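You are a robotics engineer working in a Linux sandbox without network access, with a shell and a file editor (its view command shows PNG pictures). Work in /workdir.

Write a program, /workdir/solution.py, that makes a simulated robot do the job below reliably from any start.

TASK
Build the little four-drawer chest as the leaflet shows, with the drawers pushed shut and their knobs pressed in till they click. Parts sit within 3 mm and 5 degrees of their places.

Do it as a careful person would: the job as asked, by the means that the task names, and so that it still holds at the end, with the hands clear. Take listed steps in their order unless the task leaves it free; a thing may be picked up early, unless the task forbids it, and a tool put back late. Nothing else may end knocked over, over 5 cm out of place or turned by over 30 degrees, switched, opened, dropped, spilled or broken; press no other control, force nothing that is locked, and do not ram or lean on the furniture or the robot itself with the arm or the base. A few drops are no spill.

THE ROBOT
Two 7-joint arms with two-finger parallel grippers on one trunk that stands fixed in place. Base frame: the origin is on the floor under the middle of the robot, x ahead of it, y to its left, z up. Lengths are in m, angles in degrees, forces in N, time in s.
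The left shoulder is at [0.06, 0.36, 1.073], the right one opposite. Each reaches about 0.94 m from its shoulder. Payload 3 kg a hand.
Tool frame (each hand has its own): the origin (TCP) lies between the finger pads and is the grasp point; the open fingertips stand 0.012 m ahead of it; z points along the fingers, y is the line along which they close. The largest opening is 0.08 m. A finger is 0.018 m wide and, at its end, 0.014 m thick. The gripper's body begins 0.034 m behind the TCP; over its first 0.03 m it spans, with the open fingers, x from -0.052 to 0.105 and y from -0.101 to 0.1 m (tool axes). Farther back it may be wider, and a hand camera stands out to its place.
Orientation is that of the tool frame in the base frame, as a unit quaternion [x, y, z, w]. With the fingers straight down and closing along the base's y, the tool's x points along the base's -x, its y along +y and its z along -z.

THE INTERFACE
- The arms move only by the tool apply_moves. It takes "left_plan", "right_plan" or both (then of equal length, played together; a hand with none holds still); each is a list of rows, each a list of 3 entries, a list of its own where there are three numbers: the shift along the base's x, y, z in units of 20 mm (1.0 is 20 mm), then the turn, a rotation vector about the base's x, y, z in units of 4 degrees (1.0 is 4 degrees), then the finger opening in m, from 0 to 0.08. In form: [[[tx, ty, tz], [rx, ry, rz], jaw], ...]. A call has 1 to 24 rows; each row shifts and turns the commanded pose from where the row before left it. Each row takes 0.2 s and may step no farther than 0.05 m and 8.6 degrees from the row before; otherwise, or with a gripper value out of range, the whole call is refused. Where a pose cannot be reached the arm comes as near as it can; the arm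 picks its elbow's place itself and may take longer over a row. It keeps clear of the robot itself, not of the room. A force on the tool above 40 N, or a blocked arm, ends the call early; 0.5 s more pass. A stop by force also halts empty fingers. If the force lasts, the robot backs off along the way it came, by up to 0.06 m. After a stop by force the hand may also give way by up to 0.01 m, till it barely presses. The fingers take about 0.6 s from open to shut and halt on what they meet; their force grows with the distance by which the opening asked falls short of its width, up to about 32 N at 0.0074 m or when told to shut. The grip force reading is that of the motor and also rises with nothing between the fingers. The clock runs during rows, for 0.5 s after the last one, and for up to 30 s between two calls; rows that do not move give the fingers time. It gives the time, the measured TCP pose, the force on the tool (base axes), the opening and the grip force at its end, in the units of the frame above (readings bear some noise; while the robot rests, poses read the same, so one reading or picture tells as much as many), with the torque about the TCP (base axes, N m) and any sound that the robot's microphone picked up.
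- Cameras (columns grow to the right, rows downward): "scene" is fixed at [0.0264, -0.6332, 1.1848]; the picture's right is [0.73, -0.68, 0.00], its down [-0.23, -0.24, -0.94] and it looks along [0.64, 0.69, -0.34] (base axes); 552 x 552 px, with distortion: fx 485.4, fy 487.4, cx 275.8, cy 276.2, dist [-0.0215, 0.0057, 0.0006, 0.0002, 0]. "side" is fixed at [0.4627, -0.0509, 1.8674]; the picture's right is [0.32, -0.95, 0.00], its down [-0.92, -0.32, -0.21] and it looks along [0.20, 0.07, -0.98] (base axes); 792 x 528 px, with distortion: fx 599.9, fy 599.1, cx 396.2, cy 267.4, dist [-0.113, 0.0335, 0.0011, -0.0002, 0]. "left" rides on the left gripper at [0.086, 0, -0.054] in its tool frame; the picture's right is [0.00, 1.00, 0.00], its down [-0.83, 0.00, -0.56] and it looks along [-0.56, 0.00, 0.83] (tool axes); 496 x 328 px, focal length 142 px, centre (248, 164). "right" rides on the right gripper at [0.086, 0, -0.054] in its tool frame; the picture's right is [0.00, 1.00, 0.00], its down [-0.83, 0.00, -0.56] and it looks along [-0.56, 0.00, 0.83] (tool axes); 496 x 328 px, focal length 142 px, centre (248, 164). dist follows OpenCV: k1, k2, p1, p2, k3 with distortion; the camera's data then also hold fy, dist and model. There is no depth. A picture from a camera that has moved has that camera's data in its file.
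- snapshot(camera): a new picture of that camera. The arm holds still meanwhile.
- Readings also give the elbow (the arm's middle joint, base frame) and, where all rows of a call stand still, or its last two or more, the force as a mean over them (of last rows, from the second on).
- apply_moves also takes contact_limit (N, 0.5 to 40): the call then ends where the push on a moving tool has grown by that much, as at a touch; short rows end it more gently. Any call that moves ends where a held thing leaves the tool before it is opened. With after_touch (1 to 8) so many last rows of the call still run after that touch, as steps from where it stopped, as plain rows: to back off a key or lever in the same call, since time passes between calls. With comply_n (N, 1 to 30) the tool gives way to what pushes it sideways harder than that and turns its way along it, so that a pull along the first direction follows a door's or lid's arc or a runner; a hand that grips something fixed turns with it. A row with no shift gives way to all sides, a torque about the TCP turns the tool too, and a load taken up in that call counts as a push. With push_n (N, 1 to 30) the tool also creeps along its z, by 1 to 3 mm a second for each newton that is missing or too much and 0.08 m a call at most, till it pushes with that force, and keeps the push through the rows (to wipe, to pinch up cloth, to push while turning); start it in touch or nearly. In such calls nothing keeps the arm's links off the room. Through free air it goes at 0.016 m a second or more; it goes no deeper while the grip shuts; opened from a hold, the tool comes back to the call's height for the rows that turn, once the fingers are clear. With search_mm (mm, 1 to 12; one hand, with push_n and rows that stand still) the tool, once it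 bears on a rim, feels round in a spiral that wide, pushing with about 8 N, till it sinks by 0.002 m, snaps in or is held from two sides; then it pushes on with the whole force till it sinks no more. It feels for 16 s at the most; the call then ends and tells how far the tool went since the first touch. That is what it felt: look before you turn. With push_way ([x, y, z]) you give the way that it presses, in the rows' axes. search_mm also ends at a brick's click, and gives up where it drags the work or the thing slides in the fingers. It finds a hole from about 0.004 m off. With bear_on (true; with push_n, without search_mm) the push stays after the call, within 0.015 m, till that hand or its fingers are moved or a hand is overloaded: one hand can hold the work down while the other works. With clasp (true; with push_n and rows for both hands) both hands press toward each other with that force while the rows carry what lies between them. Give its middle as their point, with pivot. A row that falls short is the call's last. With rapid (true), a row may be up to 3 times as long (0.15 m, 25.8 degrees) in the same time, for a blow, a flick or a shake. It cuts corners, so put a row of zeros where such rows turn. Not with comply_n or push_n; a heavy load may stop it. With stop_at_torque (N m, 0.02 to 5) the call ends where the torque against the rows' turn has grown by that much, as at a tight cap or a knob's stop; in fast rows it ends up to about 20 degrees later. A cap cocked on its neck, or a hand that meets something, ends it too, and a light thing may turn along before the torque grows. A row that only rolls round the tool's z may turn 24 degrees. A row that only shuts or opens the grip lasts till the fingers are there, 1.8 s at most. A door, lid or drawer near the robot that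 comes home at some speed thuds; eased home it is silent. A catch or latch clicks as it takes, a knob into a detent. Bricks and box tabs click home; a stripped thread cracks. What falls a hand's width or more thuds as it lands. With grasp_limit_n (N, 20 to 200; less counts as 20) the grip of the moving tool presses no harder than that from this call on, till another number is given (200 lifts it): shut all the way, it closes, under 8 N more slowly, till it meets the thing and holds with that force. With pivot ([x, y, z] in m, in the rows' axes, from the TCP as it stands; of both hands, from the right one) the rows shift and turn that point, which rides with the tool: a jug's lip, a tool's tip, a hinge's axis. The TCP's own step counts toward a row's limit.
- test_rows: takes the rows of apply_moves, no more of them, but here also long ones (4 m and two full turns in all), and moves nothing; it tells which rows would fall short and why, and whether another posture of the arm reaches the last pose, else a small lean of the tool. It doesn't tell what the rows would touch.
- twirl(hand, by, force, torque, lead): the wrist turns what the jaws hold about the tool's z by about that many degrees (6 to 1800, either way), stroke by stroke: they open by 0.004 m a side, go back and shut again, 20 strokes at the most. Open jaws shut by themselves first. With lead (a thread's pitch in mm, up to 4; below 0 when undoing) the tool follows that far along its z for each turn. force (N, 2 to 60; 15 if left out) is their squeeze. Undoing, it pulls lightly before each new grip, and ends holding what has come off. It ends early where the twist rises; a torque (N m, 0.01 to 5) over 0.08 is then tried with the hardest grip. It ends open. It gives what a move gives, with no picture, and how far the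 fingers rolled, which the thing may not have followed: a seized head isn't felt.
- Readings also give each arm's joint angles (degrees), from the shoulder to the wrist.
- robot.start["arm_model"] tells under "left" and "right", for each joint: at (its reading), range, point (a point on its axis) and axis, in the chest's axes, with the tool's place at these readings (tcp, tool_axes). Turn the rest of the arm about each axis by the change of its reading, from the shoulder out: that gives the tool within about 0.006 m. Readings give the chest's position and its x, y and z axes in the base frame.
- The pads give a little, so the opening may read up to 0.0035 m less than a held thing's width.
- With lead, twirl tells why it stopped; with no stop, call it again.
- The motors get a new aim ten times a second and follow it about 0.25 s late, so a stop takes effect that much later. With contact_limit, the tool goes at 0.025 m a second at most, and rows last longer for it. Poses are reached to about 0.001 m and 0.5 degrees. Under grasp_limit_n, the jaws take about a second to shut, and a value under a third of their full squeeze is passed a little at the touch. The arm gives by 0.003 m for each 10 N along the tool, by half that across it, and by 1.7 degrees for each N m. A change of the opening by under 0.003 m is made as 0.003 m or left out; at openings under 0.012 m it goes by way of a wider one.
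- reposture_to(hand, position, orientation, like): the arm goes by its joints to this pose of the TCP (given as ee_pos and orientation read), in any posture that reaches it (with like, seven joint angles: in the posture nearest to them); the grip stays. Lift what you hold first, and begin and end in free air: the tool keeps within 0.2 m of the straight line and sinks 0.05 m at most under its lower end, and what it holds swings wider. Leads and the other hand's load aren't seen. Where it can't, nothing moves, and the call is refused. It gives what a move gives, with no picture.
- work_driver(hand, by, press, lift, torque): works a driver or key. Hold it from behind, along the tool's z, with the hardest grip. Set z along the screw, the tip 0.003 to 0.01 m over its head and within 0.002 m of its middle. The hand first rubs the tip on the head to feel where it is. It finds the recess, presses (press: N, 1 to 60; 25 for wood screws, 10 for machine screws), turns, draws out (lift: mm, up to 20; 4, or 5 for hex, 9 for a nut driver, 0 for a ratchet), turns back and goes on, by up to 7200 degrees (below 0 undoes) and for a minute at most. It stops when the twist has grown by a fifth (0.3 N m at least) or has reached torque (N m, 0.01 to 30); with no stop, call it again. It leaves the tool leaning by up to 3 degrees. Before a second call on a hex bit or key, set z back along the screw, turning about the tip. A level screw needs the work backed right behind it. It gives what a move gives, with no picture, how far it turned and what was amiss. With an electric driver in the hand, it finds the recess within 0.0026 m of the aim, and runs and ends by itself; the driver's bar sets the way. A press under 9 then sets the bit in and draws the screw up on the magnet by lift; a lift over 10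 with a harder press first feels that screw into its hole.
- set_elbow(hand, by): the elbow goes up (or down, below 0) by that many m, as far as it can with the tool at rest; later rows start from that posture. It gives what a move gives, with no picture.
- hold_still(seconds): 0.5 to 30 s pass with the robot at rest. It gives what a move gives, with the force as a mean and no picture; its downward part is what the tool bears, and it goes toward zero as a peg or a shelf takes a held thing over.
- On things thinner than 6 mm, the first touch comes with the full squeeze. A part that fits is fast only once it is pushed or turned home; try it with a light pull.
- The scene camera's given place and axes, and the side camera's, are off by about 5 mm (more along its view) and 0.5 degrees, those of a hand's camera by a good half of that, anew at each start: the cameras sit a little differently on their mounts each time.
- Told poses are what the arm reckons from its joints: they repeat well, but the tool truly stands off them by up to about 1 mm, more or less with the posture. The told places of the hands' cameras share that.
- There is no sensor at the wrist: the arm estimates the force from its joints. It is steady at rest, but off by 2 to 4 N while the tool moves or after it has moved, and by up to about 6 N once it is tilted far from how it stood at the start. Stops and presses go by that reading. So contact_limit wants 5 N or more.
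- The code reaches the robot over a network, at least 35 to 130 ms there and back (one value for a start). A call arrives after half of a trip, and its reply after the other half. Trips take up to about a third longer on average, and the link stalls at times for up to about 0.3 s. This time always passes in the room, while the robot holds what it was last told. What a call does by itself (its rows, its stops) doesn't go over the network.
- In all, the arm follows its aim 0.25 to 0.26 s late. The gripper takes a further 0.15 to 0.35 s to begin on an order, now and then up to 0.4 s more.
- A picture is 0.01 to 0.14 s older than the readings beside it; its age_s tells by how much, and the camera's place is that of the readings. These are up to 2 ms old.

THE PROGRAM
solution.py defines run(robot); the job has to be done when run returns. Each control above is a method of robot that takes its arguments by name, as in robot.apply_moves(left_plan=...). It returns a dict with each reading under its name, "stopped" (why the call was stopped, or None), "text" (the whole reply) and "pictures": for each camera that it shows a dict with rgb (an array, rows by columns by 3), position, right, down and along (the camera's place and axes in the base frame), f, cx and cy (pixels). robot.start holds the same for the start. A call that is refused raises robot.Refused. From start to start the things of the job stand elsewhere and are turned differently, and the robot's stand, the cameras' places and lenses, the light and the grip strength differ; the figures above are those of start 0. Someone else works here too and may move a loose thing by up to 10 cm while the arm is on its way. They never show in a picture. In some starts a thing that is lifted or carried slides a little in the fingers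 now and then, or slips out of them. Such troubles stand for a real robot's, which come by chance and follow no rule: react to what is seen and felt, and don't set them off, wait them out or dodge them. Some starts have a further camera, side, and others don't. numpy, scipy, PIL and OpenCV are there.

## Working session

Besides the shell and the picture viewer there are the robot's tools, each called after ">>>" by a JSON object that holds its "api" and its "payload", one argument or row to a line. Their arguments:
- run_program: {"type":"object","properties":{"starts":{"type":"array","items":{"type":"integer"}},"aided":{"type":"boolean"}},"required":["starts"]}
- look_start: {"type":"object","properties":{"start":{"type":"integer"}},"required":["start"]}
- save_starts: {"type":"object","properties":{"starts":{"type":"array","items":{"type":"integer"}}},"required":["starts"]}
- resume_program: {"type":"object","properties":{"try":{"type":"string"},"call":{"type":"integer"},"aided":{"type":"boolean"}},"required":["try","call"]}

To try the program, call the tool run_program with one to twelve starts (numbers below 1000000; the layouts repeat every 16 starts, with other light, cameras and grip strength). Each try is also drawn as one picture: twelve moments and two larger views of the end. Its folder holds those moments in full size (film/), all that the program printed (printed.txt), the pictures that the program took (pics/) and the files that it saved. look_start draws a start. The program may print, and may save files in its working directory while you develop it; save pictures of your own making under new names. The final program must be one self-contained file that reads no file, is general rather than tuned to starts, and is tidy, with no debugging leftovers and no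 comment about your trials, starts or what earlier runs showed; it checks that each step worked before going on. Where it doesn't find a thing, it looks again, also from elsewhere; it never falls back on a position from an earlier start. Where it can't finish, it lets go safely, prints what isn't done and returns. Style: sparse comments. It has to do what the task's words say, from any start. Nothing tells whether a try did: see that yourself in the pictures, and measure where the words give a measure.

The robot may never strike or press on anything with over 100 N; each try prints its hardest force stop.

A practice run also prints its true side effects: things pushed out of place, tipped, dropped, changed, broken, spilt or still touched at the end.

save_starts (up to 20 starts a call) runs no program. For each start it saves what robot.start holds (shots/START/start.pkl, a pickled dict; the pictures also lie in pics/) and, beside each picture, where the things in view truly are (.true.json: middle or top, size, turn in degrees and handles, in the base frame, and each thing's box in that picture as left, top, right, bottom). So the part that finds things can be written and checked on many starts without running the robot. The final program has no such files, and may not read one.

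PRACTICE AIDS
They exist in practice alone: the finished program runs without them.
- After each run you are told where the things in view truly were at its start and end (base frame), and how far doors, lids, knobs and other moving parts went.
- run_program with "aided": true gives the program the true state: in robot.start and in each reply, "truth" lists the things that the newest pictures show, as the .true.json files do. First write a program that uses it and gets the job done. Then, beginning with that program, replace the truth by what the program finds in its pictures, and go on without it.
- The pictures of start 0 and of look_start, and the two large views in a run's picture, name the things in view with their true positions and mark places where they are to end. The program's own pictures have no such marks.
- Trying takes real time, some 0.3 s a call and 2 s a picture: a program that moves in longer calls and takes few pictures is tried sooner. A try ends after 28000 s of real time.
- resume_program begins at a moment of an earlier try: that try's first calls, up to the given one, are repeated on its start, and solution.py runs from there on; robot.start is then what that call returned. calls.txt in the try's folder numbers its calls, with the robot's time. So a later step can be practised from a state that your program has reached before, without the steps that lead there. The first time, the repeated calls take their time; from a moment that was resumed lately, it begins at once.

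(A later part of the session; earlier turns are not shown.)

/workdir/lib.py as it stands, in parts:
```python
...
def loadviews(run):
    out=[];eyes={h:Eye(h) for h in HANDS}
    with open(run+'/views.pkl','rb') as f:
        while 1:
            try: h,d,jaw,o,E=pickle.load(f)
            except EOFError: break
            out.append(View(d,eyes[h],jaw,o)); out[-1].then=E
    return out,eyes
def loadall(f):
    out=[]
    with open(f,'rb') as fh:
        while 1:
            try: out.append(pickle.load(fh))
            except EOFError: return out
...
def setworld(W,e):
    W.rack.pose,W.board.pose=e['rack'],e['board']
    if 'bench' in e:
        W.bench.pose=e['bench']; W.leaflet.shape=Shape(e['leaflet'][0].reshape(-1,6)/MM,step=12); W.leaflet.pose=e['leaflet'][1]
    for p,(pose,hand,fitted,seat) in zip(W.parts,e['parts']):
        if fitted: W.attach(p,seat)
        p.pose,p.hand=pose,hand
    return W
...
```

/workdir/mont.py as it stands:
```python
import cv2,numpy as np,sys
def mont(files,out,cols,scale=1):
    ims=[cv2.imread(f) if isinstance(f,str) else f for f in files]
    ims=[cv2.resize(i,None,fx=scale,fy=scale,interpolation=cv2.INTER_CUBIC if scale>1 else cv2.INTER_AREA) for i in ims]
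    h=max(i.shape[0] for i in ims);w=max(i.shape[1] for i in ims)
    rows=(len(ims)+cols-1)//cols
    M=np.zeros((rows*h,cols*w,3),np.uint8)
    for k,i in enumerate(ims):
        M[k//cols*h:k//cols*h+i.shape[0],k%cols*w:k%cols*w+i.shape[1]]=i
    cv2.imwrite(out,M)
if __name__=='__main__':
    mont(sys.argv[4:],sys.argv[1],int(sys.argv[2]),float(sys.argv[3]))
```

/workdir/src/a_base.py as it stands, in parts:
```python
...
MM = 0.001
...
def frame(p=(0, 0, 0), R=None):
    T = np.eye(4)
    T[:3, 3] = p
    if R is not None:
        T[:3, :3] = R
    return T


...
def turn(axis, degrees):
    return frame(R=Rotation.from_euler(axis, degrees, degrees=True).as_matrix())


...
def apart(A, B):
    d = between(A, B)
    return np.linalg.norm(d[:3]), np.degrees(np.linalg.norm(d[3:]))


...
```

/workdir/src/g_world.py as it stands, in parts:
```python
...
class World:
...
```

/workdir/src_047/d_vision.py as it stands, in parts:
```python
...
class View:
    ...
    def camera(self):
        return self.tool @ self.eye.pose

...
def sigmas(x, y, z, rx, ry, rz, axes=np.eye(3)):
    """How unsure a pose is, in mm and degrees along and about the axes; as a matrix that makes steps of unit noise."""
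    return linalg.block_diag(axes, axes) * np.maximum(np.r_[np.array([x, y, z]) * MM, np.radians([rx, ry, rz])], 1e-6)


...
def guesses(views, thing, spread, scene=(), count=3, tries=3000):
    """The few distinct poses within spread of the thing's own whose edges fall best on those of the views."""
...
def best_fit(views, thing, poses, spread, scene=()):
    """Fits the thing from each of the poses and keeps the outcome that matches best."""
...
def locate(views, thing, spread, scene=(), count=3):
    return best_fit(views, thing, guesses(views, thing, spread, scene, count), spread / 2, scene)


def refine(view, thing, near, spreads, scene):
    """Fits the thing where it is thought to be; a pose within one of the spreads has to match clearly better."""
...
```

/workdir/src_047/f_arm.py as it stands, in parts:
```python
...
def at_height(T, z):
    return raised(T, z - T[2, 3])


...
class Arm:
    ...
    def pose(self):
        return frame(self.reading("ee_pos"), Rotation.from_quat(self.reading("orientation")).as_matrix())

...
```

View /tmp/a.png

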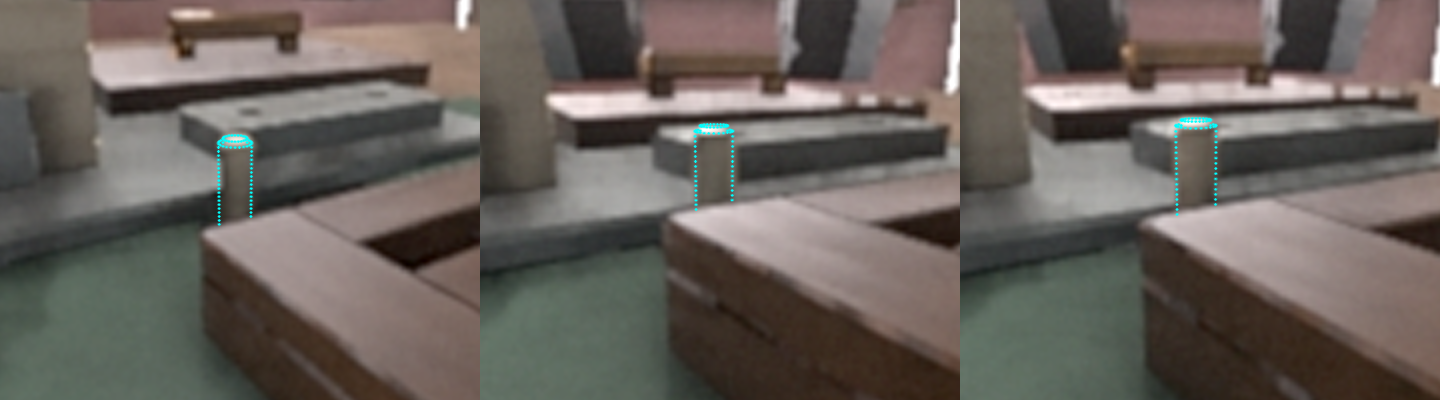

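```bash
cd /workdir; cat src/d_vision.py
```

```text
# ---------------------------------------------------------------- vision

MOUNT = frame((0.086, 0, -0.054), np.array([[0, 1, 0], [-0.8269, 0, -0.5624], [-0.5624, 0, 0.8269]]).T)
BODY_ROW = 268
FINGER_LINES = [((10.6, 2, 7.9), (10.6, 13, 7.9)), ((10.6, 8, -3.7), (10.6, 8, 5.9)),
                ((10.6, 13.1, -3.7), (10.6, 13.4, 5.9)), ((10.8, 16.6, -9.7), (11.7, 23.5, -22.2)),
                ((7.6, 8, -5.7), (-5.4, 8, -5.7)), ((-8.4, 3, -5.7), (-8.4, 8, -5.7))]


class Thing:
    """A part and its pose: in the base frame, or in the tool frame of the hand that holds it."""

    def __init__(self, name, shape, pose=None, hand=None):
        self.name, self.shape, self.pose, self.hand = name, shape, pose, hand
        self.match, self.count = 0.0, 0


class Eye:
    """A hand's camera; its mount is refined from what it sees."""

    def __init__(self, hand):
        self.hand, self.pose = hand, MOUNT.copy()


class View:
    def __init__(self, picture, eye, jaw, other_tool=None):
        self.eye, self.jaw = eye, jaw
        self.rgb = np.asarray(picture["rgb"], np.float32)
        self.rgb = self.rgb * (100 / max(self.rgb[:BODY_ROW].mean(), 20)) ** 0.5
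        axes = np.array([picture[k] for k in ("right", "down", "along")]).T
        self.tool = frame(picture["position"], Rotation.from_matrix(axes).as_matrix()) @ inv(MOUNT)
        self.tools = {hand: self.tool if hand == eye.hand else other_tool for hand in HANDS}
        self.f, self.centre = picture["f"], np.array([picture["cx"], picture["cy"]]) - 0.5
        j = jaw / 2 / MM
        finger = [(-10.5, 10.5, j, j + 16, -12, 13), (-12, 12, j + 2, j + 29, -60, -9)]
        self.fingers = np.array(finger + [(a, b, -d, -c, e, f) for a, b, c, d, e, f in finger]).reshape(-1, 3, 2) * MM

    @property
    def camera(self):
        return self.tool @ self.eye.pose

    def edge_map(self):
        return cv2.GaussianBlur(edge_map(self.rgb), (0, 0), 0.7)

    def brass(self):
        return brassiness(self.rgb)[..., 0]

    def parent(self, thing):
        return self.tools[thing.hand] if thing.hand else np.eye(4)

    def placed(self, thing):
        return self.parent(thing) @ thing.pose

    def project(self, points):
        c = move(inv(self.camera), points)
        return c[..., :2] / np.maximum(c[..., 2:], 1e-3) * self.f + self.centre

    def onto_level(self, pixels, z):
        pixels = np.atleast_2d(pixels)
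        rays = np.c_[(pixels - self.centre) / self.f, np.ones(len(pixels))] @ self.camera[:3, :3].T
        origin = self.camera[:3, 3]
        return origin + rays * (z - origin[2]) / np.minimum(rays[:, 2:], -1e-3)

    def sees(self, points, things=(), border=4):
        u, v = self.project(points).T
        seen = (u > border) & (u < self.rgb.shape[1] - 1 - border) & (v > border) & (v < BODY_ROW)
        origin = self.camera[:3, 3]
        seen[seen] = ~boxes_hide(self.fingers, self.eye.pose[:3, 3], move(inv(self.tool), points[seen]))
        for thing in things:
            if thing.pose is None or not seen.any():
                continue
            back = inv(self.placed(thing))
            eye, local = move(back, origin), move(back, points[seen])
            bounds = np.c_[thing.shape.low, thing.shape.high][None]
            hidden = boxes_hide(bounds, eye, local)
            if hidden.any():
                hidden[hidden] = thing.shape.hides(eye, local[hidden])
                seen[seen] = ~hidden
        return seen

    def sample(self, pixels, image=None):
        pixels = pixels.astype(np.float32)
        return cv2.remap(self.rgb if image is None else image, pixels[..., 0], pixels[..., 1], cv2.INTER_CUBIC,
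                         borderMode=cv2.BORDER_REPLICATE)

    def edges(self, thing, scene=(), crowd=2.0):
        """The visible edge samples of a thing: own points, pixels, pixel normals, line numbers and axes (3: none)."""
        T = self.placed(thing)
        points, tangents, outward, line = thing.shape.outline(move(inv(T), self.camera[:3, 3]))
        keep = self.sees(move(T, points + 1e-4 * outward), [thing] + [s for s in scene if s is not thing])
        points, tangents, line = points[keep], tangents[keep], line[keep]
        pixels = self.project(move(T, points))
        step = self.project(move(T, points + MM * tangents)) - pixels
        normals = unit(step)[:, ::-1] * [1, -1]
        keep = np.linalg.norm(step, axis=1) > 0.1
        if crowd and len(pixels) > 1:
            i, j = cKDTree(pixels).query_pairs(crowd + 1.5, output_type="ndarray").T
            gap = np.abs(((pixels[i] - pixels[j]) * normals[i]).sum(1))
            clash = (line[i] != line[j]) & (gap < crowd) & (np.abs((normals[i] * normals[j]).sum(1)) > 0.9)
            keep[i[clash]] = keep[j[clash]] = False
        way = np.where(np.abs(tangents).max(1) > 0.999, np.abs(tangents).argmax(1), 3)
        return points[keep], pixels[keep], normals[keep], line[keep], way[keep]

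    def find_edges(self, pixels, normals, line, reach):
        """For each sample, the offset along its normal to the likeliest picture edge, and that edge's strength."""
        offsets = np.arange(-np.ceil(reach) - 1.5, np.ceil(reach) + 1.6, 0.5)
        grid = pixels[:, None] + offsets[None, :, None] * normals[:, None]
        along = normals[:, None, ::-1] * [1, -1]
        profile = sum(self.sample(grid + s * along) for s in (-1, 0, 1)) / 3
        slope = (profile[:, 2:] - profile[:, :-2]) / (0.5 + profile.mean((1, 2), keepdims=True) / 200)
        total, count = slope.copy(), np.ones(len(slope))
        for k in (1, 2):
            same = (line[k:] == line[:-k]) & (np.linalg.norm(pixels[k:] - pixels[:-k], axis=1) < 7)
            for here, there in ((slice(k, None), slice(None, -k)), (slice(None, -k), slice(k, None))):
                total[here] += slope[there] * same[:, None, None]
                count[here] += same
        size = np.linalg.norm(total, axis=2) / count[:, None]
        before, peak, after = size[:, :-2], size[:, 1:-1], size[:, 2:]
        offsets = offsets[2:-2]
        merit = np.where((peak > before) & (peak >= after), peak ** 0.7 * np.exp(-(offsets / reach) ** 2), 0)
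        rows, best = np.arange(len(size)), merit.argmax(1)
        a, b, c = before[rows, best], peak[rows, best], after[rows, best]
        offset = offsets[best] + np.clip(0.25 * (c - a) / np.maximum(2 * b - a - c, 1e-6), -0.25, 0.25)
        return offset, np.where(merit[rows, best] > 0, b, 0)


def edge_map(image):
    """Edges as vectors: their length is the strength, up to 1, their angle twice that of the gradient."""
    soft = cv2.GaussianBlur(image, (0, 0), 0.6)
    gx, gy = (cv2.Sobel(soft, -1, dx, 1 - dx, scale=1 / 8) for dx in (1, 0))
    size = np.sqrt((gx * gx + gy * gy).sum(2)) + 1e-6
    scale = size * (size + 7 + soft.mean(2) / 14)
    return np.dstack([(gx * gx - gy * gy).sum(2), 2 * (gx * gy).sum(2)]) / scale[..., None]


def doubled(normals):
    return np.c_[normals[:, 0] ** 2 - normals[:, 1] ** 2, 2 * normals[:, 0] * normals[:, 1]]


def sigmas(x, y, z, rx, ry, rz, axes=np.eye(3)):
    """How unsure a pose is, in mm and degrees along and about the axes; as a matrix that makes steps of unit noise."""
    return linalg.block_diag(axes, axes) * np.maximum(np.r_[np.array([x, y, z]) * MM, np.radians([rx, ry, rz])], 1e-6)


def hinged(spread, T):
    """The spread of a pose T that turns about its parent's origin instead of its own."""
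    return np.vstack([spread[:3] + np.cross(spread[3:].T, T[:3, 3]).T, spread[3:]])


ON_BENCH = sigmas(20, 20, 0, 0, 0, 10)


def fit(views, free, scene=(), reaches=(3, 2, 1.2)):
    """Refines the poses of the things and eyes in free ({item: sigmas of its first guess}) from the views' edges."""
    items = list(free)
    things = [t for t in items if isinstance(t, Thing)]
    scene = list(dict.fromkeys(things + list(scene)))
    first = [item.pose.copy() for item in items]
    prior = linalg.block_diag(*(np.linalg.inv(free[item]).T @ np.linalg.inv(free[item]) for item in items))
    for reach in reaches:
        found = []
        for view, thing in itertools.product(views, things):
            points, pixels, normals, line, way = view.edges(thing, scene)
            if len(points):
                offset, strength = view.find_edges(pixels, normals, line, reach)
                spacing = np.linalg.norm(np.gradient(pixels, axis=0), axis=1) if len(pixels) > 1 else 1
                weight = np.clip((strength - 3) / 15, 0, 1) * np.clip(spacing / 3, 0.1, 1)
                weight /= 1 + 0.13 * np.bincount(line, weight)[line]  # the samples of a line share part of their error
                target, worth = pixels + offset[:, None] * normals, np.bincount(line)[line] ** -0.5
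                found.append((view, thing, points, target, normals, weight, strength, way, worth))
        for scale in (reach * 0.6, reach * 0.4, reach * 0.3):
            H = prior.copy()
            g = prior @ np.concatenate([between(T, item.pose) for T, item in zip(first, items)])
            for view, thing, points, target, normals, weight, *_ in found:
                error, blocks = edge_errors(view, thing, points, target, normals)
                J = np.hstack([blocks.get(item, np.zeros((len(error), 6))) for item in items])
                w = weight / (1 + (error / scale) ** 2) ** 2 / 0.7 ** 2
                H += J.T @ (J * w[:, None])
                g += J.T @ (w * error)
            for item, step in zip(items, np.linalg.solve(H, -g).reshape(-1, 6)):
                item.pose = nudged(item.pose, step)
    for thing in things:
        grade(thing, [f for f in found if f[1] is thing])


def grade(thing, found):
    """Sets a thing's match: the share of its edges that show, with most weight on the way they show least in."""
    thing.match, thing.count = 0.0, sum(len(f[2]) for f in found)
    if found:
        hits = np.concatenate([(np.abs(edge_errors(*f[:5])[0]) < 0.7) & (f[6] > 6) for f in found])
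        ways, worth = (np.concatenate([f[i] for f in found]) for i in (7, 8))
        shown, whole = np.bincount(ways, hits * worth), np.bincount(ways, worth)
        telling = whole > 0.08 * whole.sum()
        thing.match = float(2 * shown.sum() / whole.sum() + (shown[telling] / whole[telling]).min()) / 3
        if thing.shape is KNOB and not thing.hand:  # its colour tells more than its edges
            core = move(thing.pose, KNOB_CORE)[None]
            thing.match = thing.match / 2 + 2 * np.mean([view.sample(view.project(core), view.brass) for view, *_ in found])


def edge_errors(view, thing, points, target, normals):
    T, camera = view.placed(thing), view.camera
    world = move(T, points)
    c = move(inv(camera), world)
    ray = c[:, :2] / c[:, 2:]
    error = ((ray * view.f + view.centre - target) * normals).sum(1)
    slope = (np.c_[normals, -(normals * ray).sum(1)] * view.f / c[:, 2:]) @ camera[:3, :3].T
    R, Q = view.parent(thing)[:3, :3], view.tool[:3, :3]
    return error, {thing: np.c_[slope @ R, np.cross(world - T[:3, 3], slope) @ R],
                   view.eye: -np.c_[slope @ Q, np.cross(world - camera[:3, 3], slope) @ Q]}


def guesses(views, thing, spread, scene=(), count=3, tries=3000):
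    """The few distinct poses within spread of the thing's own whose edges fall best on those of the views."""
    steps = np.random.default_rng(0).uniform(-1, 1, (tries, 6)) @ spread.T
    steps[0] = 0
    turns, score = Rotation.from_rotvec(steps[:, 3:]).as_matrix() @ thing.pose[:3, :3], np.zeros(tries)
    for view in views:
        points, _, normals, line, _ = view.edges(thing, scene, crowd=0)
        if len(points):
            worth = np.cumsum(np.bincount(line)[line] ** -0.5)
            some = np.searchsorted(worth, np.linspace(0, worth[-1], 150))
            placed = points[some] @ turns.transpose(0, 2, 1) + (thing.pose[:3, 3] + steps[:, :3])[:, None]
            found = view.sample(view.project(move(view.parent(thing), placed)), view.edge_map)
            score += (found * doubled(normals[some])).sum((1, 2)) * worth[-1]
    size, best = thing.shape.radius, []
    while len(best) < count and score.max() > -np.inf:
        best.append(steps[score.argmax()])
        score[np.linalg.norm((steps - best[-1]) * [1, 1, 1, size, size, size], axis=1) < 3 * MM] = -np.inf
    return [nudged(thing.pose, step) for step in best]


def best_fit(views, thing, poses, spread, scene=()):
    """Fits the thing from each of the poses and keeps the outcome that matches best."""
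    outcomes = []
    for thing.pose in poses:
        fit(views, {thing: spread}, scene)
        outcomes.append((thing.match, thing.count, thing.pose))
    thing.match, thing.count, thing.pose = max(outcomes, key=lambda o: o[0] * o[1] / (o[1] + 10))
    return thing.match


def locate(views, thing, spread, scene=(), count=3):
    return best_fit(views, thing, guesses(views, thing, spread, scene, count), spread / 2, scene)


def refine(view, thing, near, spreads, scene):
    """Fits the thing where it is thought to be; a pose within one of the spreads has to match clearly better."""
    before = thing.pose
    outcomes = [(best_fit([view], thing, [before], near, scene), 0, thing.pose)]
    for spread in spreads:
        if max(match for match, *_ in outcomes) < 0.85:
            thing.pose = before
            starts = guesses([view], thing, spread, scene)
            outcomes.append((best_fit([view], thing, starts, near, scene), 0.05 + 0.05 * len(outcomes), thing.pose))
    thing.match, _, thing.pose = max(outcomes, key=lambda o: o[0] - o[1])
    return thing.match


def calibrate_on_fingers(view):
    """Sets the camera's place on its hand from where the fingertips show in the picture."""
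    wires = [np.add(line, (0, view.jaw / 2 / MM, 0)) * (1, side, 1) for line in FINGER_LINES for side in (-1, 1)]
    fingers, bare = Thing("fingers", Shape(wires=wires), np.eye(4), view.eye.hand), copy.copy(view)
    bare.fingers = view.fingers[:0]
    starts = guesses([bare], fingers, sigmas(9, 9, 9, 0, 0, 0), tries=8000)
    if best_fit([bare], fingers, starts, sigmas(3, 3, 3, 0, 0, 0)) > 0.4:
        view.eye.pose = inv(fingers.pose) @ view.eye.pose
    return fingers.match
```

```bash
cd /workdir; for f in runs/04[0-8]*/trace.txt; do echo -n "$(echo $f | cut -c6-17 | tr -d /t) "; grep -E "^# sight v[0-9]+ dowel" $f | sed -E 's/.*sight (v[0-9]+) dowel m([0-9.]+).*TRUE\[ *([-0-9.]+) +([-0-9.]+) .*/\1:\3,\4/' | tr '\n' ' '; echo; done | cut -c1-260
```

```text
040_sar33 v15:-1.5,-1. v16:-1.4,-0.8 v19:-1.3,-0.5 v46:-1.8,-1.2 v47:-1.,-1. v57:-1.3,-1. v58:-1.,-0.9 
040_sar42 v15:0.4,0.1 v16:0.4,-0.3 v19:3.2,6.8 v48:0.9,0.4 v49:0.9,0.7 v54:0.4,0.1 v55:1.1,0.2 
040_sar44 v18:-1.,-0.5 v19:-0.9,-0.4 v22:-0.1,0.6 v47:0.9,-0.4 v48:1.5,0.1 v53:0.1,1.5 v54:0.2,1. v59:0.1,0.3 v60:0.3,0.8 
040_sar47 v15:-0.4,-0.7 v16:-0.1,-0.5 v21:-0.1,0.2 v22:-0.1,-0. v25:-0.6,-0.6 v26:0.3,-0.4 v27:0.2,-0.4 v30:-0.6,-1. 
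041_sar0 
042_sar0 
043_sar34 v15:0.4,-0.1 v16:0.5,-0.2 v19:-0.1,-0.4 v20:0.2,0.2 v21:0.2,0.2 v24:-0.1,0.3 v57:0.1,1.3 v58:-0.1,1.1 v62:-0.1,1.1 v63:-0.3,0.9 
043_sar43 v15:0.2,0.3 v16:0.4,0.3 v19:0.3,0.9 v49:-0.1,0.7 v50:-0.2,1.1 v55:-0.3,4.4 v56:-0.5,4.1 v61:-0.8,1.1 v62:-0.3,1. v67:-0.7,0.9 v68:-0.3,0.6 v73:-0.6,0.8 v74:-0.5,0.9 
043_sar49 v15:0.8,0. v16:0.3,0.1 v19:0.2,0.6 v56:-5.8,0.6 v57:-7.8,0.5 v58:-8.,0.3 v63:0.,0.5 v64:0.2,0.9 
043_sar58 v15:-0.2,0.5 v16:-0.2,0.3 v19:3.9,6.6 v77:-4.1,-0.8 v78:-0.1,0.4 v79:-0.3,0.5 v84:-0.5,-0.2 v85:-0.6,-0.1 
044_sar37 v15:-0.4,-1.1 v16:-0.3,-0.9 v19:-0.1,-0.1 v20:0.,-0.3 v21:-0.2,-0. v24:-0.8,-0.5 v50:-0.5,0.1 v51:-0.4,-0.1 v56:-0.6,-0.5 v57:-0.5,-0.5 
044_sar39 v15:1.6,1.7 v16:1.7,1.6 v19:5.6,7.1 v47:2.5,-0.8 v48:2.8,-0.9 v53:-0.8,2.7 v54:-0.4,2.8 
044_sar41 v15:-0.2,-1.2 v16:-0.,-1.3 v19:-0.1,-0.8 
044_sar46 v26:5.8,6.9 v27:5.7,6.9 v30:6.6,8. v31:3.3,1.8 v32:3.8,2. v35:5.4,5.6 v78:3.5,-0.7 v79:3.9,-1.5 v85:4.9,-1.3 v86:5.6,-1.6 
044_sar65 v15:0.,-0.5 v16:-0.1,-0.7 v19:0.,-0.5 v46:-3.7,-0.6 v47:-4.6,-0.1 v52:-0.2,-0.4 v53:0.,-0.6 
045_sar48 v39:-0.2,-0.1 v40:-0.4,0.1 v45:-0.2,3.9 v46:0.,1. v47:-0.3,1.3 
045_sar51 v15:-0.8,-0.1 v16:-0.6,-0.7 v19:0.1,-2.3 v49:-0.2,-1. v50:-0.4,-1.2 v55:4.3,2.1 v56:-0.9,-1.1 v57:-0.2,-1. 
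045_sar52 v15:0.5,1.2 v16:0.7,1.2 v19:3.8,0.5 v47:-1.1,0.2 v48:-1.3,0.3 v53:2.8,2. v54:-2.8,-0.8 v55:1.7,1.7 v56:1.2,1.2 
045_sar55 v15:-0.1,-0.1 v16:-6.9,-12.4 v17:-0.,0.2 v18:0.2,0. v19:-0.2,-0. v22:-0.2,-0.4 
045_sar62 v15:-0.1,-0.1 v16:-0.1,0.4 v19:-0.4,0.2 v20:-0.3,0.3 v21:-0.7,0.1 v24:-0.4,0.3 v48:-1.5,-0.4 v49:-2.2,-0.1 v54:-0.8,0.4 v55:-0.4,0.7 
046_sar55 v15:0.1,0. v16:0.4,-0.1 v19:0.3,-0.1 v48:0.1,-0.3 v49:-0.2,-0.3 v54:-0.6,0.2 v55:-0.2,0.1 
046_sar56 v15:-0.7,0.2 v16:-0.9,0.1 v19:-0.2,0.1 v49:-0.3,0. v50:-0.3,0.2 v55:3.3,5.2 v56:-0.9,-1.8 v57:-1.1,-1.6 
046_sar57 v15:-0.7,-0.5 v16:-0.9,-0.5 v19:0.1,-0. v48:0.,0.1 v49:-0.3,0.3 v54:0.2,-0. v55:-0.3,0.1 
046_sar61 v15:-0.5,-0.6 v16:-0.6,-0.4 v19:-0.7,0.1 v20:-0.2,-0.4 v21:-0.2,0.3 v24:-0.3,0.1 v50:-0.8,0.2 v51:-1.1,0.3 v56:-0.,0.3 v57:-0.3,0.1 
047_sar0 
047_sar12 v15:-0.6,-0.3 v16:-2.9,-0.3 v17:-1.9,0. v20:-1.5,0.7 
047_sar14 v15:-1.2,-0.3 v16:-1.,-0.4 v19:-1.3,-0.2 v20:-0.6,-0.8 v21:-0.2,-0.6 v24:-0.8,0.2 
047_sar2 v15:0.6,0.5 v16:0.7,0.2 v19:0.6,0.5 v20:0.5,-0.1 v21:0.4,0.2 v24:0.7,-0.1 
047_sar7 v15:-0.2,-0.4 v16:-4.4,-7.4 v17:-4.3,-7.4 v20:-0.4,-0.7 
047_sar9 v15:-0.5,-1.3 v16:-0.6,-1.2 v19:0.1,-0.5 
048_sar14 v15:-0.5,-0.9 v16:-0.3,-0.9 v19:-0.8,0.5 v20:-0.4,-0.4 v21:-0.7,-0.5 v24:-0.3,0.3 
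048_sar7 v15:-0.5,-1. v16:-5.,-7.9 v17:-5.1,-8. 
```

```bash
cd /workdir; export OMP_NUM_THREADS=1; cat > g1.py <<'E'
"""dowel grasps: errors of several ways to estimate the place"""
from lib import *
import sys
from multiprocessing import Pool
def groups(d):
    V,eyes=loadviews(d); E=[e for e in loadall(d+'/events.pkl') if e['i'] in (5,6)]; out=[]; g=[]
    for e in E:
        if e['kind']=='sight' and (not g or e['n']==g[-1]['n']+1): g.append(e)
        elif e['kind']=='held' and g:
            if e['n']-g[-1]['n'] in (1,2) and len(g)>1: out.append((g,e['n']-g[-1]['n']==2))
            g=[]
        else: g=[e] if e['kind']=='sight' else []
    if len(g)>1 and '048_start7' in d: out.append((g,True))
    return V,out
def true(e):
    c=e['after'][:3,3]; ts=[np.array(t['centre']) for t in e['truth'] or [] if t['name']=='dowel']
    return min(ts,key=lambda t:np.linalg.norm(t[:2]-c[:2]))[:2] if ts else None
def one(d):
    V,G=groups(d); L=[]
    for g,tri in G:
        t=true(g[0])
        if t is None: continue
        W=setworld(World(),g[0]); p=W.parts[g[0]['i']]; views=[V[e['n']] for e in g]; views[0].eye.pose=g[0]['eye']; tv=[V[g[-1]['n']+1]]*tri
        err=lambda:np.linalg.norm(p.pose[:2,3]-t)*1e3
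        r=[]; p.pose=g[0]['before']; r.append(err())
        p.pose=g[-1]['after']; r.append(err())
        if tri: locate(views[-1:]+tv,p,sigmas(6,6,2,0,0,0),W.scene)
        r.append(err())
        p.pose=g[0]['before']; ms=[]
        for v in views:
            ray=p.pose[:3,3]-v.camera[:3,3]; axes=turn('z',np.degrees(np.arctan2(ray[1],ray[0])))[:3,:3]
            refine(v,p,sigmas(0.5,1.5,0.5,0,0,0,axes),[sigmas(0,7,0,0,0,0,axes)],W.scene); ms.append(p.match); p.pose=at_height(p.pose,g[0]['before'][2,3])
        r.append(err()); P=p.pose
        for vs,sp in ((views[-1:],6),(views,6),(views,3)):
            p.pose=P
            if tri: locate(vs+tv,p,sigmas(sp,sp,2 if sp==6 else 1,0,0,0),W.scene)
            r.append(err())
        L.append((d[-11:],g[0]['n'],tri,r,min(ms),p.match))
    return L
if __name__=='__main__':
    ds=[d for r in sys.argv[1:] for d in sorted(glob.glob('/workdir/runs/%s*'%r)) if glob.glob(d+'/events.pkl')]; A=[]
    for L in Pool(2).imap(one,ds):
        for l in L:
            A.append(l[3])
            if max(l[3])>2.6 or l[4]<0.5: print(*l[:3],np.round(l[3],1),'%.2f %.2f'%l[4:],flush=True)
    print(len(A),'survey, old sight, old tri, new sight, tri(last,6), tri(all,6), tri(all,3)'); print(np.mean(A,0).round(2),np.max(A,0).round(1))
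E
time python3 g1.py 040 043 044 045 046 047 048
```

```text
040_start42 48 True [7.6 1.1 1.2 5.  1.  0.9 1.3] 0.54 0.79
040_start47 25 True [  1.4 261.8 262.    0.7   4.    1.4   1.3] 0.78 0.72
043_start34 19 True [  0.4 274.7 272.4   0.3   0.3   0.5   0.7] 0.00 0.84
043_start49 56 True [1.5 8.  0.9 0.7 0.9 0.8 0.9] 0.56 0.78
043_start58 15 True [0.9 0.4 2.2 0.7 4.9 0.5 1.3] 0.74 0.72
043_start58 77 True [7.7 0.6 1.  3.6 1.  1.4 0.9] 0.47 0.67
044_start37 19 True [  0.6 199.5 199.4   0.3   1.9   0.2   0.2] 1.00 1.00
044_start39 47 True [9.  3.  1.2 5.5 1.  1.1 3.6] 0.72 0.78
044_start39 53 True [2.8 2.8 1.9 2.7 1.9 7.2 1.7] 1.00 0.76
044_start46 26 True [0.3 9.  1.5 1.4 1.4 1.6 1.5] 0.45 0.71
044_start46 30 True [  0.9 252.8 254.2   2.2   2.2   7.6   5.2] 0.00 0.59
044_start46 78 True [10.3  4.1  2.2  6.5  2.2  6.9  6.8] 0.62 0.52
044_start46 85 True [7.8 5.8 2.2 5.5 2.2 2.2 7. ] 0.59 0.51
044_start65 46 True [0.1 4.6 1.9 0.3 1.9 1.9 0.7] 0.54 0.76
045_start52 47 True [3.8 1.4 0.8 3.7 0.8 0.8 0.8] 0.41 0.91
045_start62 19 True [  0.8 277.  276.1   0.7   0.7   0.5   0.8] 0.00 0.91
046_start61 19 True [  1.2 191.3 192.    2.6   6.1   2.9   2.9] 0.93 0.86
047_start14 19 True [  1.1 262.  260.7   1.3   1.3   2.4   1.3] 0.00 0.92
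/047_start2 19 True [  0.6 275.5 274.8   0.8   0.8   1.2   0.8] 0.00 1.00
/047_start7 15 True [0.3 8.6 0.8 1.  0.6 0.7 0.9] 0.54 0.84
048_start14 19 True [  0.5 279.3 278.8   1.    1.    1.5   2.4] 0.00 1.00
/048_start7 15 True [ 1.6  9.5 12.9  7.4 10.2  0.4  7.9] 0.58 0.44
74 survey, old sight, old tri, new sight, tri(last,6), tri(all,6), tri(all,3)
[ 1.34 32.17 31.65  1.26  1.21  1.16  1.23] [ 10.3 279.3 278.8   7.4  10.2   7.6   7.9]
real	0m34.864s
user	1m2.459s
sys	0m3.889s
```

```bash
cd /workdir; export OMP_NUM_THREADS=1; cat > g2.py <<'E'
"""dowel grasps: errors of several ways to estimate the place, from disturbed first guesses"""
from g1 import *
def groups(d):
    V,eyes=loadviews(d); E=[e for e in loadall(d+'/events.pkl') if e['i'] in (5,6)]; out=[]; g=[]
    for e in E:
        if e['kind']=='sight' and g and e['n']==g[-1]['n']+1 and e['i']==g[-1]['i'] and apart(V[e['n']].tool,V[g[-1]['n']].tool)[1]<5: g.append(e)
        elif e['kind']=='held' and g:
            if e['n']-g[-1]['n'] in (1,2) and len(g)>1: out.append((g,e['n']-g[-1]['n']==2))
            g=[]
        else: g=[e] if e['kind']=='sight' else []
    if len(g)>1 and '048_start7' in d: out.append((g,True))
    return V,out
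def refine2(views, thing, near, spreads, scene, bonus=0.1):
    before = thing.pose
    outcomes = [(best_fit(views, thing, [before], near, scene), 0, thing.pose)]
    for spread in spreads:
        if max(match for match, *_ in outcomes) < 0.85:
            thing.pose = before
            starts = guesses(views, thing, spread, scene)
            outcomes.append((best_fit(views, thing, starts, near, scene), bonus, thing.pose))
    thing.match, _, thing.pose = max(outcomes, key=lambda o: o[0] - o[1])
    return thing.match
def one(d):
    V,G=groups(d); L=[]; rng=np.random.default_rng(1)
    for g,tri in G:
        t=true(g[0])
        if t is None: continue
        W=setworld(World(),g[0]); p=W.parts[g[0]['i']]; views=[V[e['n']] for e in g][-2:]; views[0].eye.pose=g[0]['eye']; tv=[V[g[-1]['n']+1]]*tri
        err=lambda:np.linalg.norm(p.pose[:2,3]-t)*1e3; z=g[0]['before'][2,3]
        for k in range(4):
            a=rng.uniform(0,6.3); p.pose=frame((*(t+np.array([np.cos(a),np.sin(a)])*(1,2,3,4)[k]*MM),z)); r=[err()]; ms=[]
            for v in views:
                ray=p.pose[:3,3]-v.camera[:3,3]; axes=turn('z',np.degrees(np.arctan2(ray[1],ray[0])))[:3,:3]
                refine(v,p,sigmas(0,1.5,1.5,0,0,0,axes),[sigmas(0,7,1,0,0,0,axes)],W.scene); ms.append(p.match); p.pose=at_height(p.pose,z)
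            r.append(err()); P=p.pose
            for vs,near,wide,b in ((views[-1:],(2,2,2),(),0),(views[-1:],(2,2,2),(6,),0.1),(views[-1:],(2,2,3),(5,),0.05),(views,(2,2,2),(6,),0.1),(views[-1:],(1.5,1.5,1),(4,),0.1)):
                p.pose=P
                if tri: refine2(vs+tv,p,sigmas(*near,0,0,0),[sigmas(w,w,2,0,0,0) for w in wide],W.scene,b)
                r.append(err())
            L.append((d[-11:],g[0]['n'],tri,r,min(ms),p.match))
    return L
if __name__=='__main__':
    ds=[d for r in sys.argv[1:] for d in sorted(glob.glob('/workdir/runs/%s*'%r)) if glob.glob(d+'/events.pkl')]; A=[]
    for L in Pool(2).imap(one,ds):
        for l in L:
            A.append(l[3])
            if max(l[3][2:])>3 or l[4]<0.45: print(*l[:3],np.round(l[3],1),'%.2f %.2f'%l[4:],flush=True)
    print(len(A)); print(np.mean(A,0).round(2),np.max(A,0).round(1),(np.array(A)>2.5).sum(0))
E
time python3 g2.py 040 043 044 045 046 047 048
```

```text
040_start33 46 True [4.  3.4 3.7 1.1 1.2 1.1 1.1] 0.74 0.83
040_start33 57 True [4.  3.9 4.1 1.3 1.3 1.3 1.2] 0.66 0.79
040_start42 54 True [2.  1.9 0.5 0.5 0.6 0.6 0.6] 0.32 0.97
040_start42 54 True [4.  3.9 3.3 0.6 0.6 0.6 0.6] 0.50 0.97
040_start47 21 True [3.  1.9 0.4 0.4 0.4 0.3 0.3] 0.42 1.00
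040_start47 21 True [4.  4.3 3.3 0.5 0.4 0.4 0.4] 0.48 1.00
043_start34 57 False [4.  4.1 4.1 4.1 4.1 4.1 4.1] 0.79 0.90
043_start34 62 True [4.  3.9 3.6 0.9 1.1 1.1 1. ] 0.40 0.91
043_start43 15 True [4.  3.8 5.  0.6 0.4 0.4 0.4] 0.66 0.93
043_start49 15 True [4.  5.7 6.1 0.4 0.4 0.4 0.4] 0.66 1.00
043_start58 15 True [2.  8.  8.1 8.1 8.1 1.  8.1] 0.83 0.68
043_start58 15 True [3.  8.6 9.1 9.1 9.2 0.4 8.9] 0.76 0.65
043_start58 15 True [4.  8.  8.2 8.2 8.2 0.4 8.1] 0.82 0.65
043_start58 77 True [2.  5.4 5.4 5.4 5.2 1.2 5.5] 0.70 0.54
043_start58 77 True [4.  3.4 3.6 3.6 1.1 1.1 3.7] 0.51 0.61
043_start58 84 False [3.  2.6 2.6 2.6 2.6 2.6 2.6] 0.40 0.74
043_start58 84 False [4.  3.8 3.8 3.8 3.8 3.8 3.8] 0.58 0.65
044_start37 15 True [3.  9.1 9.  0.7 9.  0.8 9. ] 0.62 0.52
044_start37 56 True [4.  3.9 4.4 0.5 0.5 0.5 0.5] 0.29 0.94
044_start39 47 True [4.  3.4 3.1 1.1 1.1 2.  1. ] 0.87 0.90
044_start39 53 True [1.  7.6 7.7 7.7 7.7 7.6 7.7] 0.86 0.81
044_start39 53 True [2.  3.2 3.1 2.  3.2 3.2 3.2] 1.00 0.87
044_start41 15 True [4.  8.  8.2 1.1 1.6 1.2 1.7] 0.24 0.66
044_start46 26 True [1.  1.5 1.5 1.5 1.5 1.5 1.5] 0.41 0.82
044_start46 26 True [2.  1.6 1.4 1.4 1.4 1.4 1.4] 0.42 0.82
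044_start46 31 True [1.  6.3 6.8 6.8 6.8 6.8 6.8] 0.54 0.53
044_start46 31 True [ 2.   6.1  6.6 10.3 10.1  2.4  7. ] 0.53 0.51
044_start46 31 True [ 4.  10.5 10.6  2.5 10.6  2.5 11.4] 0.47 0.52
044_start46 78 True [4.  4.2 4.3 2.2 2.2 3.7 2.2] 0.75 0.57
044_start46 85 True [4.  4.2 4.5 2.1 2.1 2.2 2.2] 0.53 0.76
044_start65 15 True [4.  3.9 4.3 0.7 0.7 0.7 0.7] 0.48 1.00
044_start65 46 True [2.  8.  8.1 1.8 7.9 1.9 8.1] 0.55 0.49
044_start65 46 True [3.  1.6 1.8 3.  2.  2.1 0.6] 0.46 0.70
045_start48 39 True [3.  6.5 6.  0.4 0.3 0.3 0.3] 0.79 0.96
045_start48 39 True [4.  6.4 6.  0.4 0.4 0.3 0.3] 0.76 0.97
045_start51 55 True [4.  3.9 4.3 0.9 1.  1.2 1. ] 0.67 0.90
045_start52 15 True [4.  3.8 3.9 1.5 1.5 1.4 1.4] 0.48 0.94
045_start52 47 True [4.  3.7 4.5 0.8 0.8 0.8 0.8] 0.69 0.91
045_start62 15 True [3.  9.1 9.  9.  9.  0.2 9. ] 0.69 0.63
045_start62 48 True [4.  3.8 3.8 1.5 1.5 1.5 1.5] 0.58 0.98
045_start62 54 True [4.  3.9 4.3 0.7 0.4 0.7 0.8] 0.47 0.90
046_start56 49 True [2.  1.8 0.2 0.2 0.2 0.1 0.2] 0.41 0.97
046_start57 15 True [4.  3.9 3.8 0.5 0.5 0.5 0.5] 0.48 0.98
046_start57 48 True [4.  3.3 3.5 0.4 0.4 0.4 0.4] 0.70 0.90
046_start57 54 True [4.  3.9 4.2 0.3 0.5 0.4 0.5] 0.49 0.83
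046_start61 20 True [2.  1.8 0.7 0.7 0.7 0.7 0.7] 0.37 0.94
046_start61 50 True [1.  1.  0.8 0.8 0.8 0.8 0.8] 0.38 0.69
046_start61 50 True [4.  3.9 5.6 0.8 0.8 0.8 0.8] 0.41 0.71
046_start61 56 True [4.  3.8 3.8 0.7 0.7 0.7 0.7] 0.54 0.98
/047_start9 15 True [4.  4.  4.5 1.3 1.3 1.3 1.3] 0.53 0.99
/048_start7 15 True [1.  0.6 0.4 4.1 3.9 0.9 3.7] 0.69 0.79
/048_start7 15 True [2.  0.6 0.2 4.1 0.3 0.3 0.3] 0.82 0.79
/048_start7 15 True [3.  3.  1.  4.  4.  0.6 3.9] 0.53 0.79
/048_start7 15 True [4.  1.1 0.2 0.3 4.  0.5 0.2] 0.74 0.79
296
[2.5  2.1  1.54 1.14 1.22 0.95 1.2 ] [ 4.  10.5 10.6 10.3 10.6  7.6 11.4] [148  85  47  17  18  10  19]
real	1m14.533s
user	2m21.290s
sys	0m4.886s
```

```bash
cd /workdir; export OMP_NUM_THREADS=1; python3 - <<'E'
s=open('g2.py').read()
a=s.index("            for v in views:\n"); b=s.index("            L.append((d[-11:]")
s=s[:a]+'''            P=p.pose
            for vs,near,wide,b in ((views,(2,2,2),(),0),(views,(2,2,2),(5,),0.1),(views,(2,2,1),(5,),0.1),(views,(1.5,1.5,1),(5,),0.15),(views[-1:],(2,2,2),(5,),0.1),(views,(2,2,2),(8,),0.1)):
                p.pose=P
                ms.append(refine2(vs+tv,p,sigmas(*near,0,0,0),[sigmas(w,w,2,0,0,0) for w in wide],W.scene,b))
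                r.append(err())
            ms=ms[1:2]
'''+s[b:]
open('g3.py','w').write(s)
E
time python3 g3.py 040 043 044 045 046 047 048
```

```text
040_start33 46 True [4.  3.8 3.8 1.2 3.2 1.1 3.8] 0.68 0.68
040_start44 47 True [4.  4.3 1.3 1.3 4.2 1.3 1.3] 0.86 0.89
043_start34 57 False [4.  3.2 1.6 1.6 3.  1.6 1.6] 0.95 0.95
043_start58 77 True [3.  3.3 1.2 0.7 0.8 3.3 1.2] 0.76 0.77
043_start58 84 False [3.  3.2 1.3 1.2 1.2 3.2 0.1] 0.75 0.65
043_start58 84 False [4.  4.1 4.1 4.2 4.1 4.1 4.1] 0.64 0.64
044_start39 53 True [3.  2.8 2.  7.2 7.1 1.8 1.9] 0.87 0.80
044_start39 53 True [4.  4.2 2.  2.  1.8 3.2 7.4] 0.80 0.75
044_start46 31 True [2.  2.4 2.5 4.4 4.5 2.5 2.5] 0.65 0.60
044_start46 31 True [3.  3.3 2.5 2.6 2.6 2.5 4.5] 0.66 0.56
044_start65 46 True [3.  1.7 3.1 0.5 0.5 3.  0.5] 0.78 0.73
045_start52 53 True [4.  3.9 3.9 3.7 3.7 3.6 3.9] 0.78 0.78
/048_start7 15 True [2.  0.7 0.7 0.6 0.6 3.9 0.5] 0.68 0.78
/048_start7 15 True [3.  1.5 4.2 0.5 2.9 4.  0.5] 0.67 0.67
296
[2.5  1.66 0.93 0.92 0.95 0.96 0.94] [4.  5.7 4.2 7.2 7.1 4.1 7.4] [148  76   8   8  12  12   8]
real	1m44.088s
user	3m14.949s
sys	0m8.734s
```

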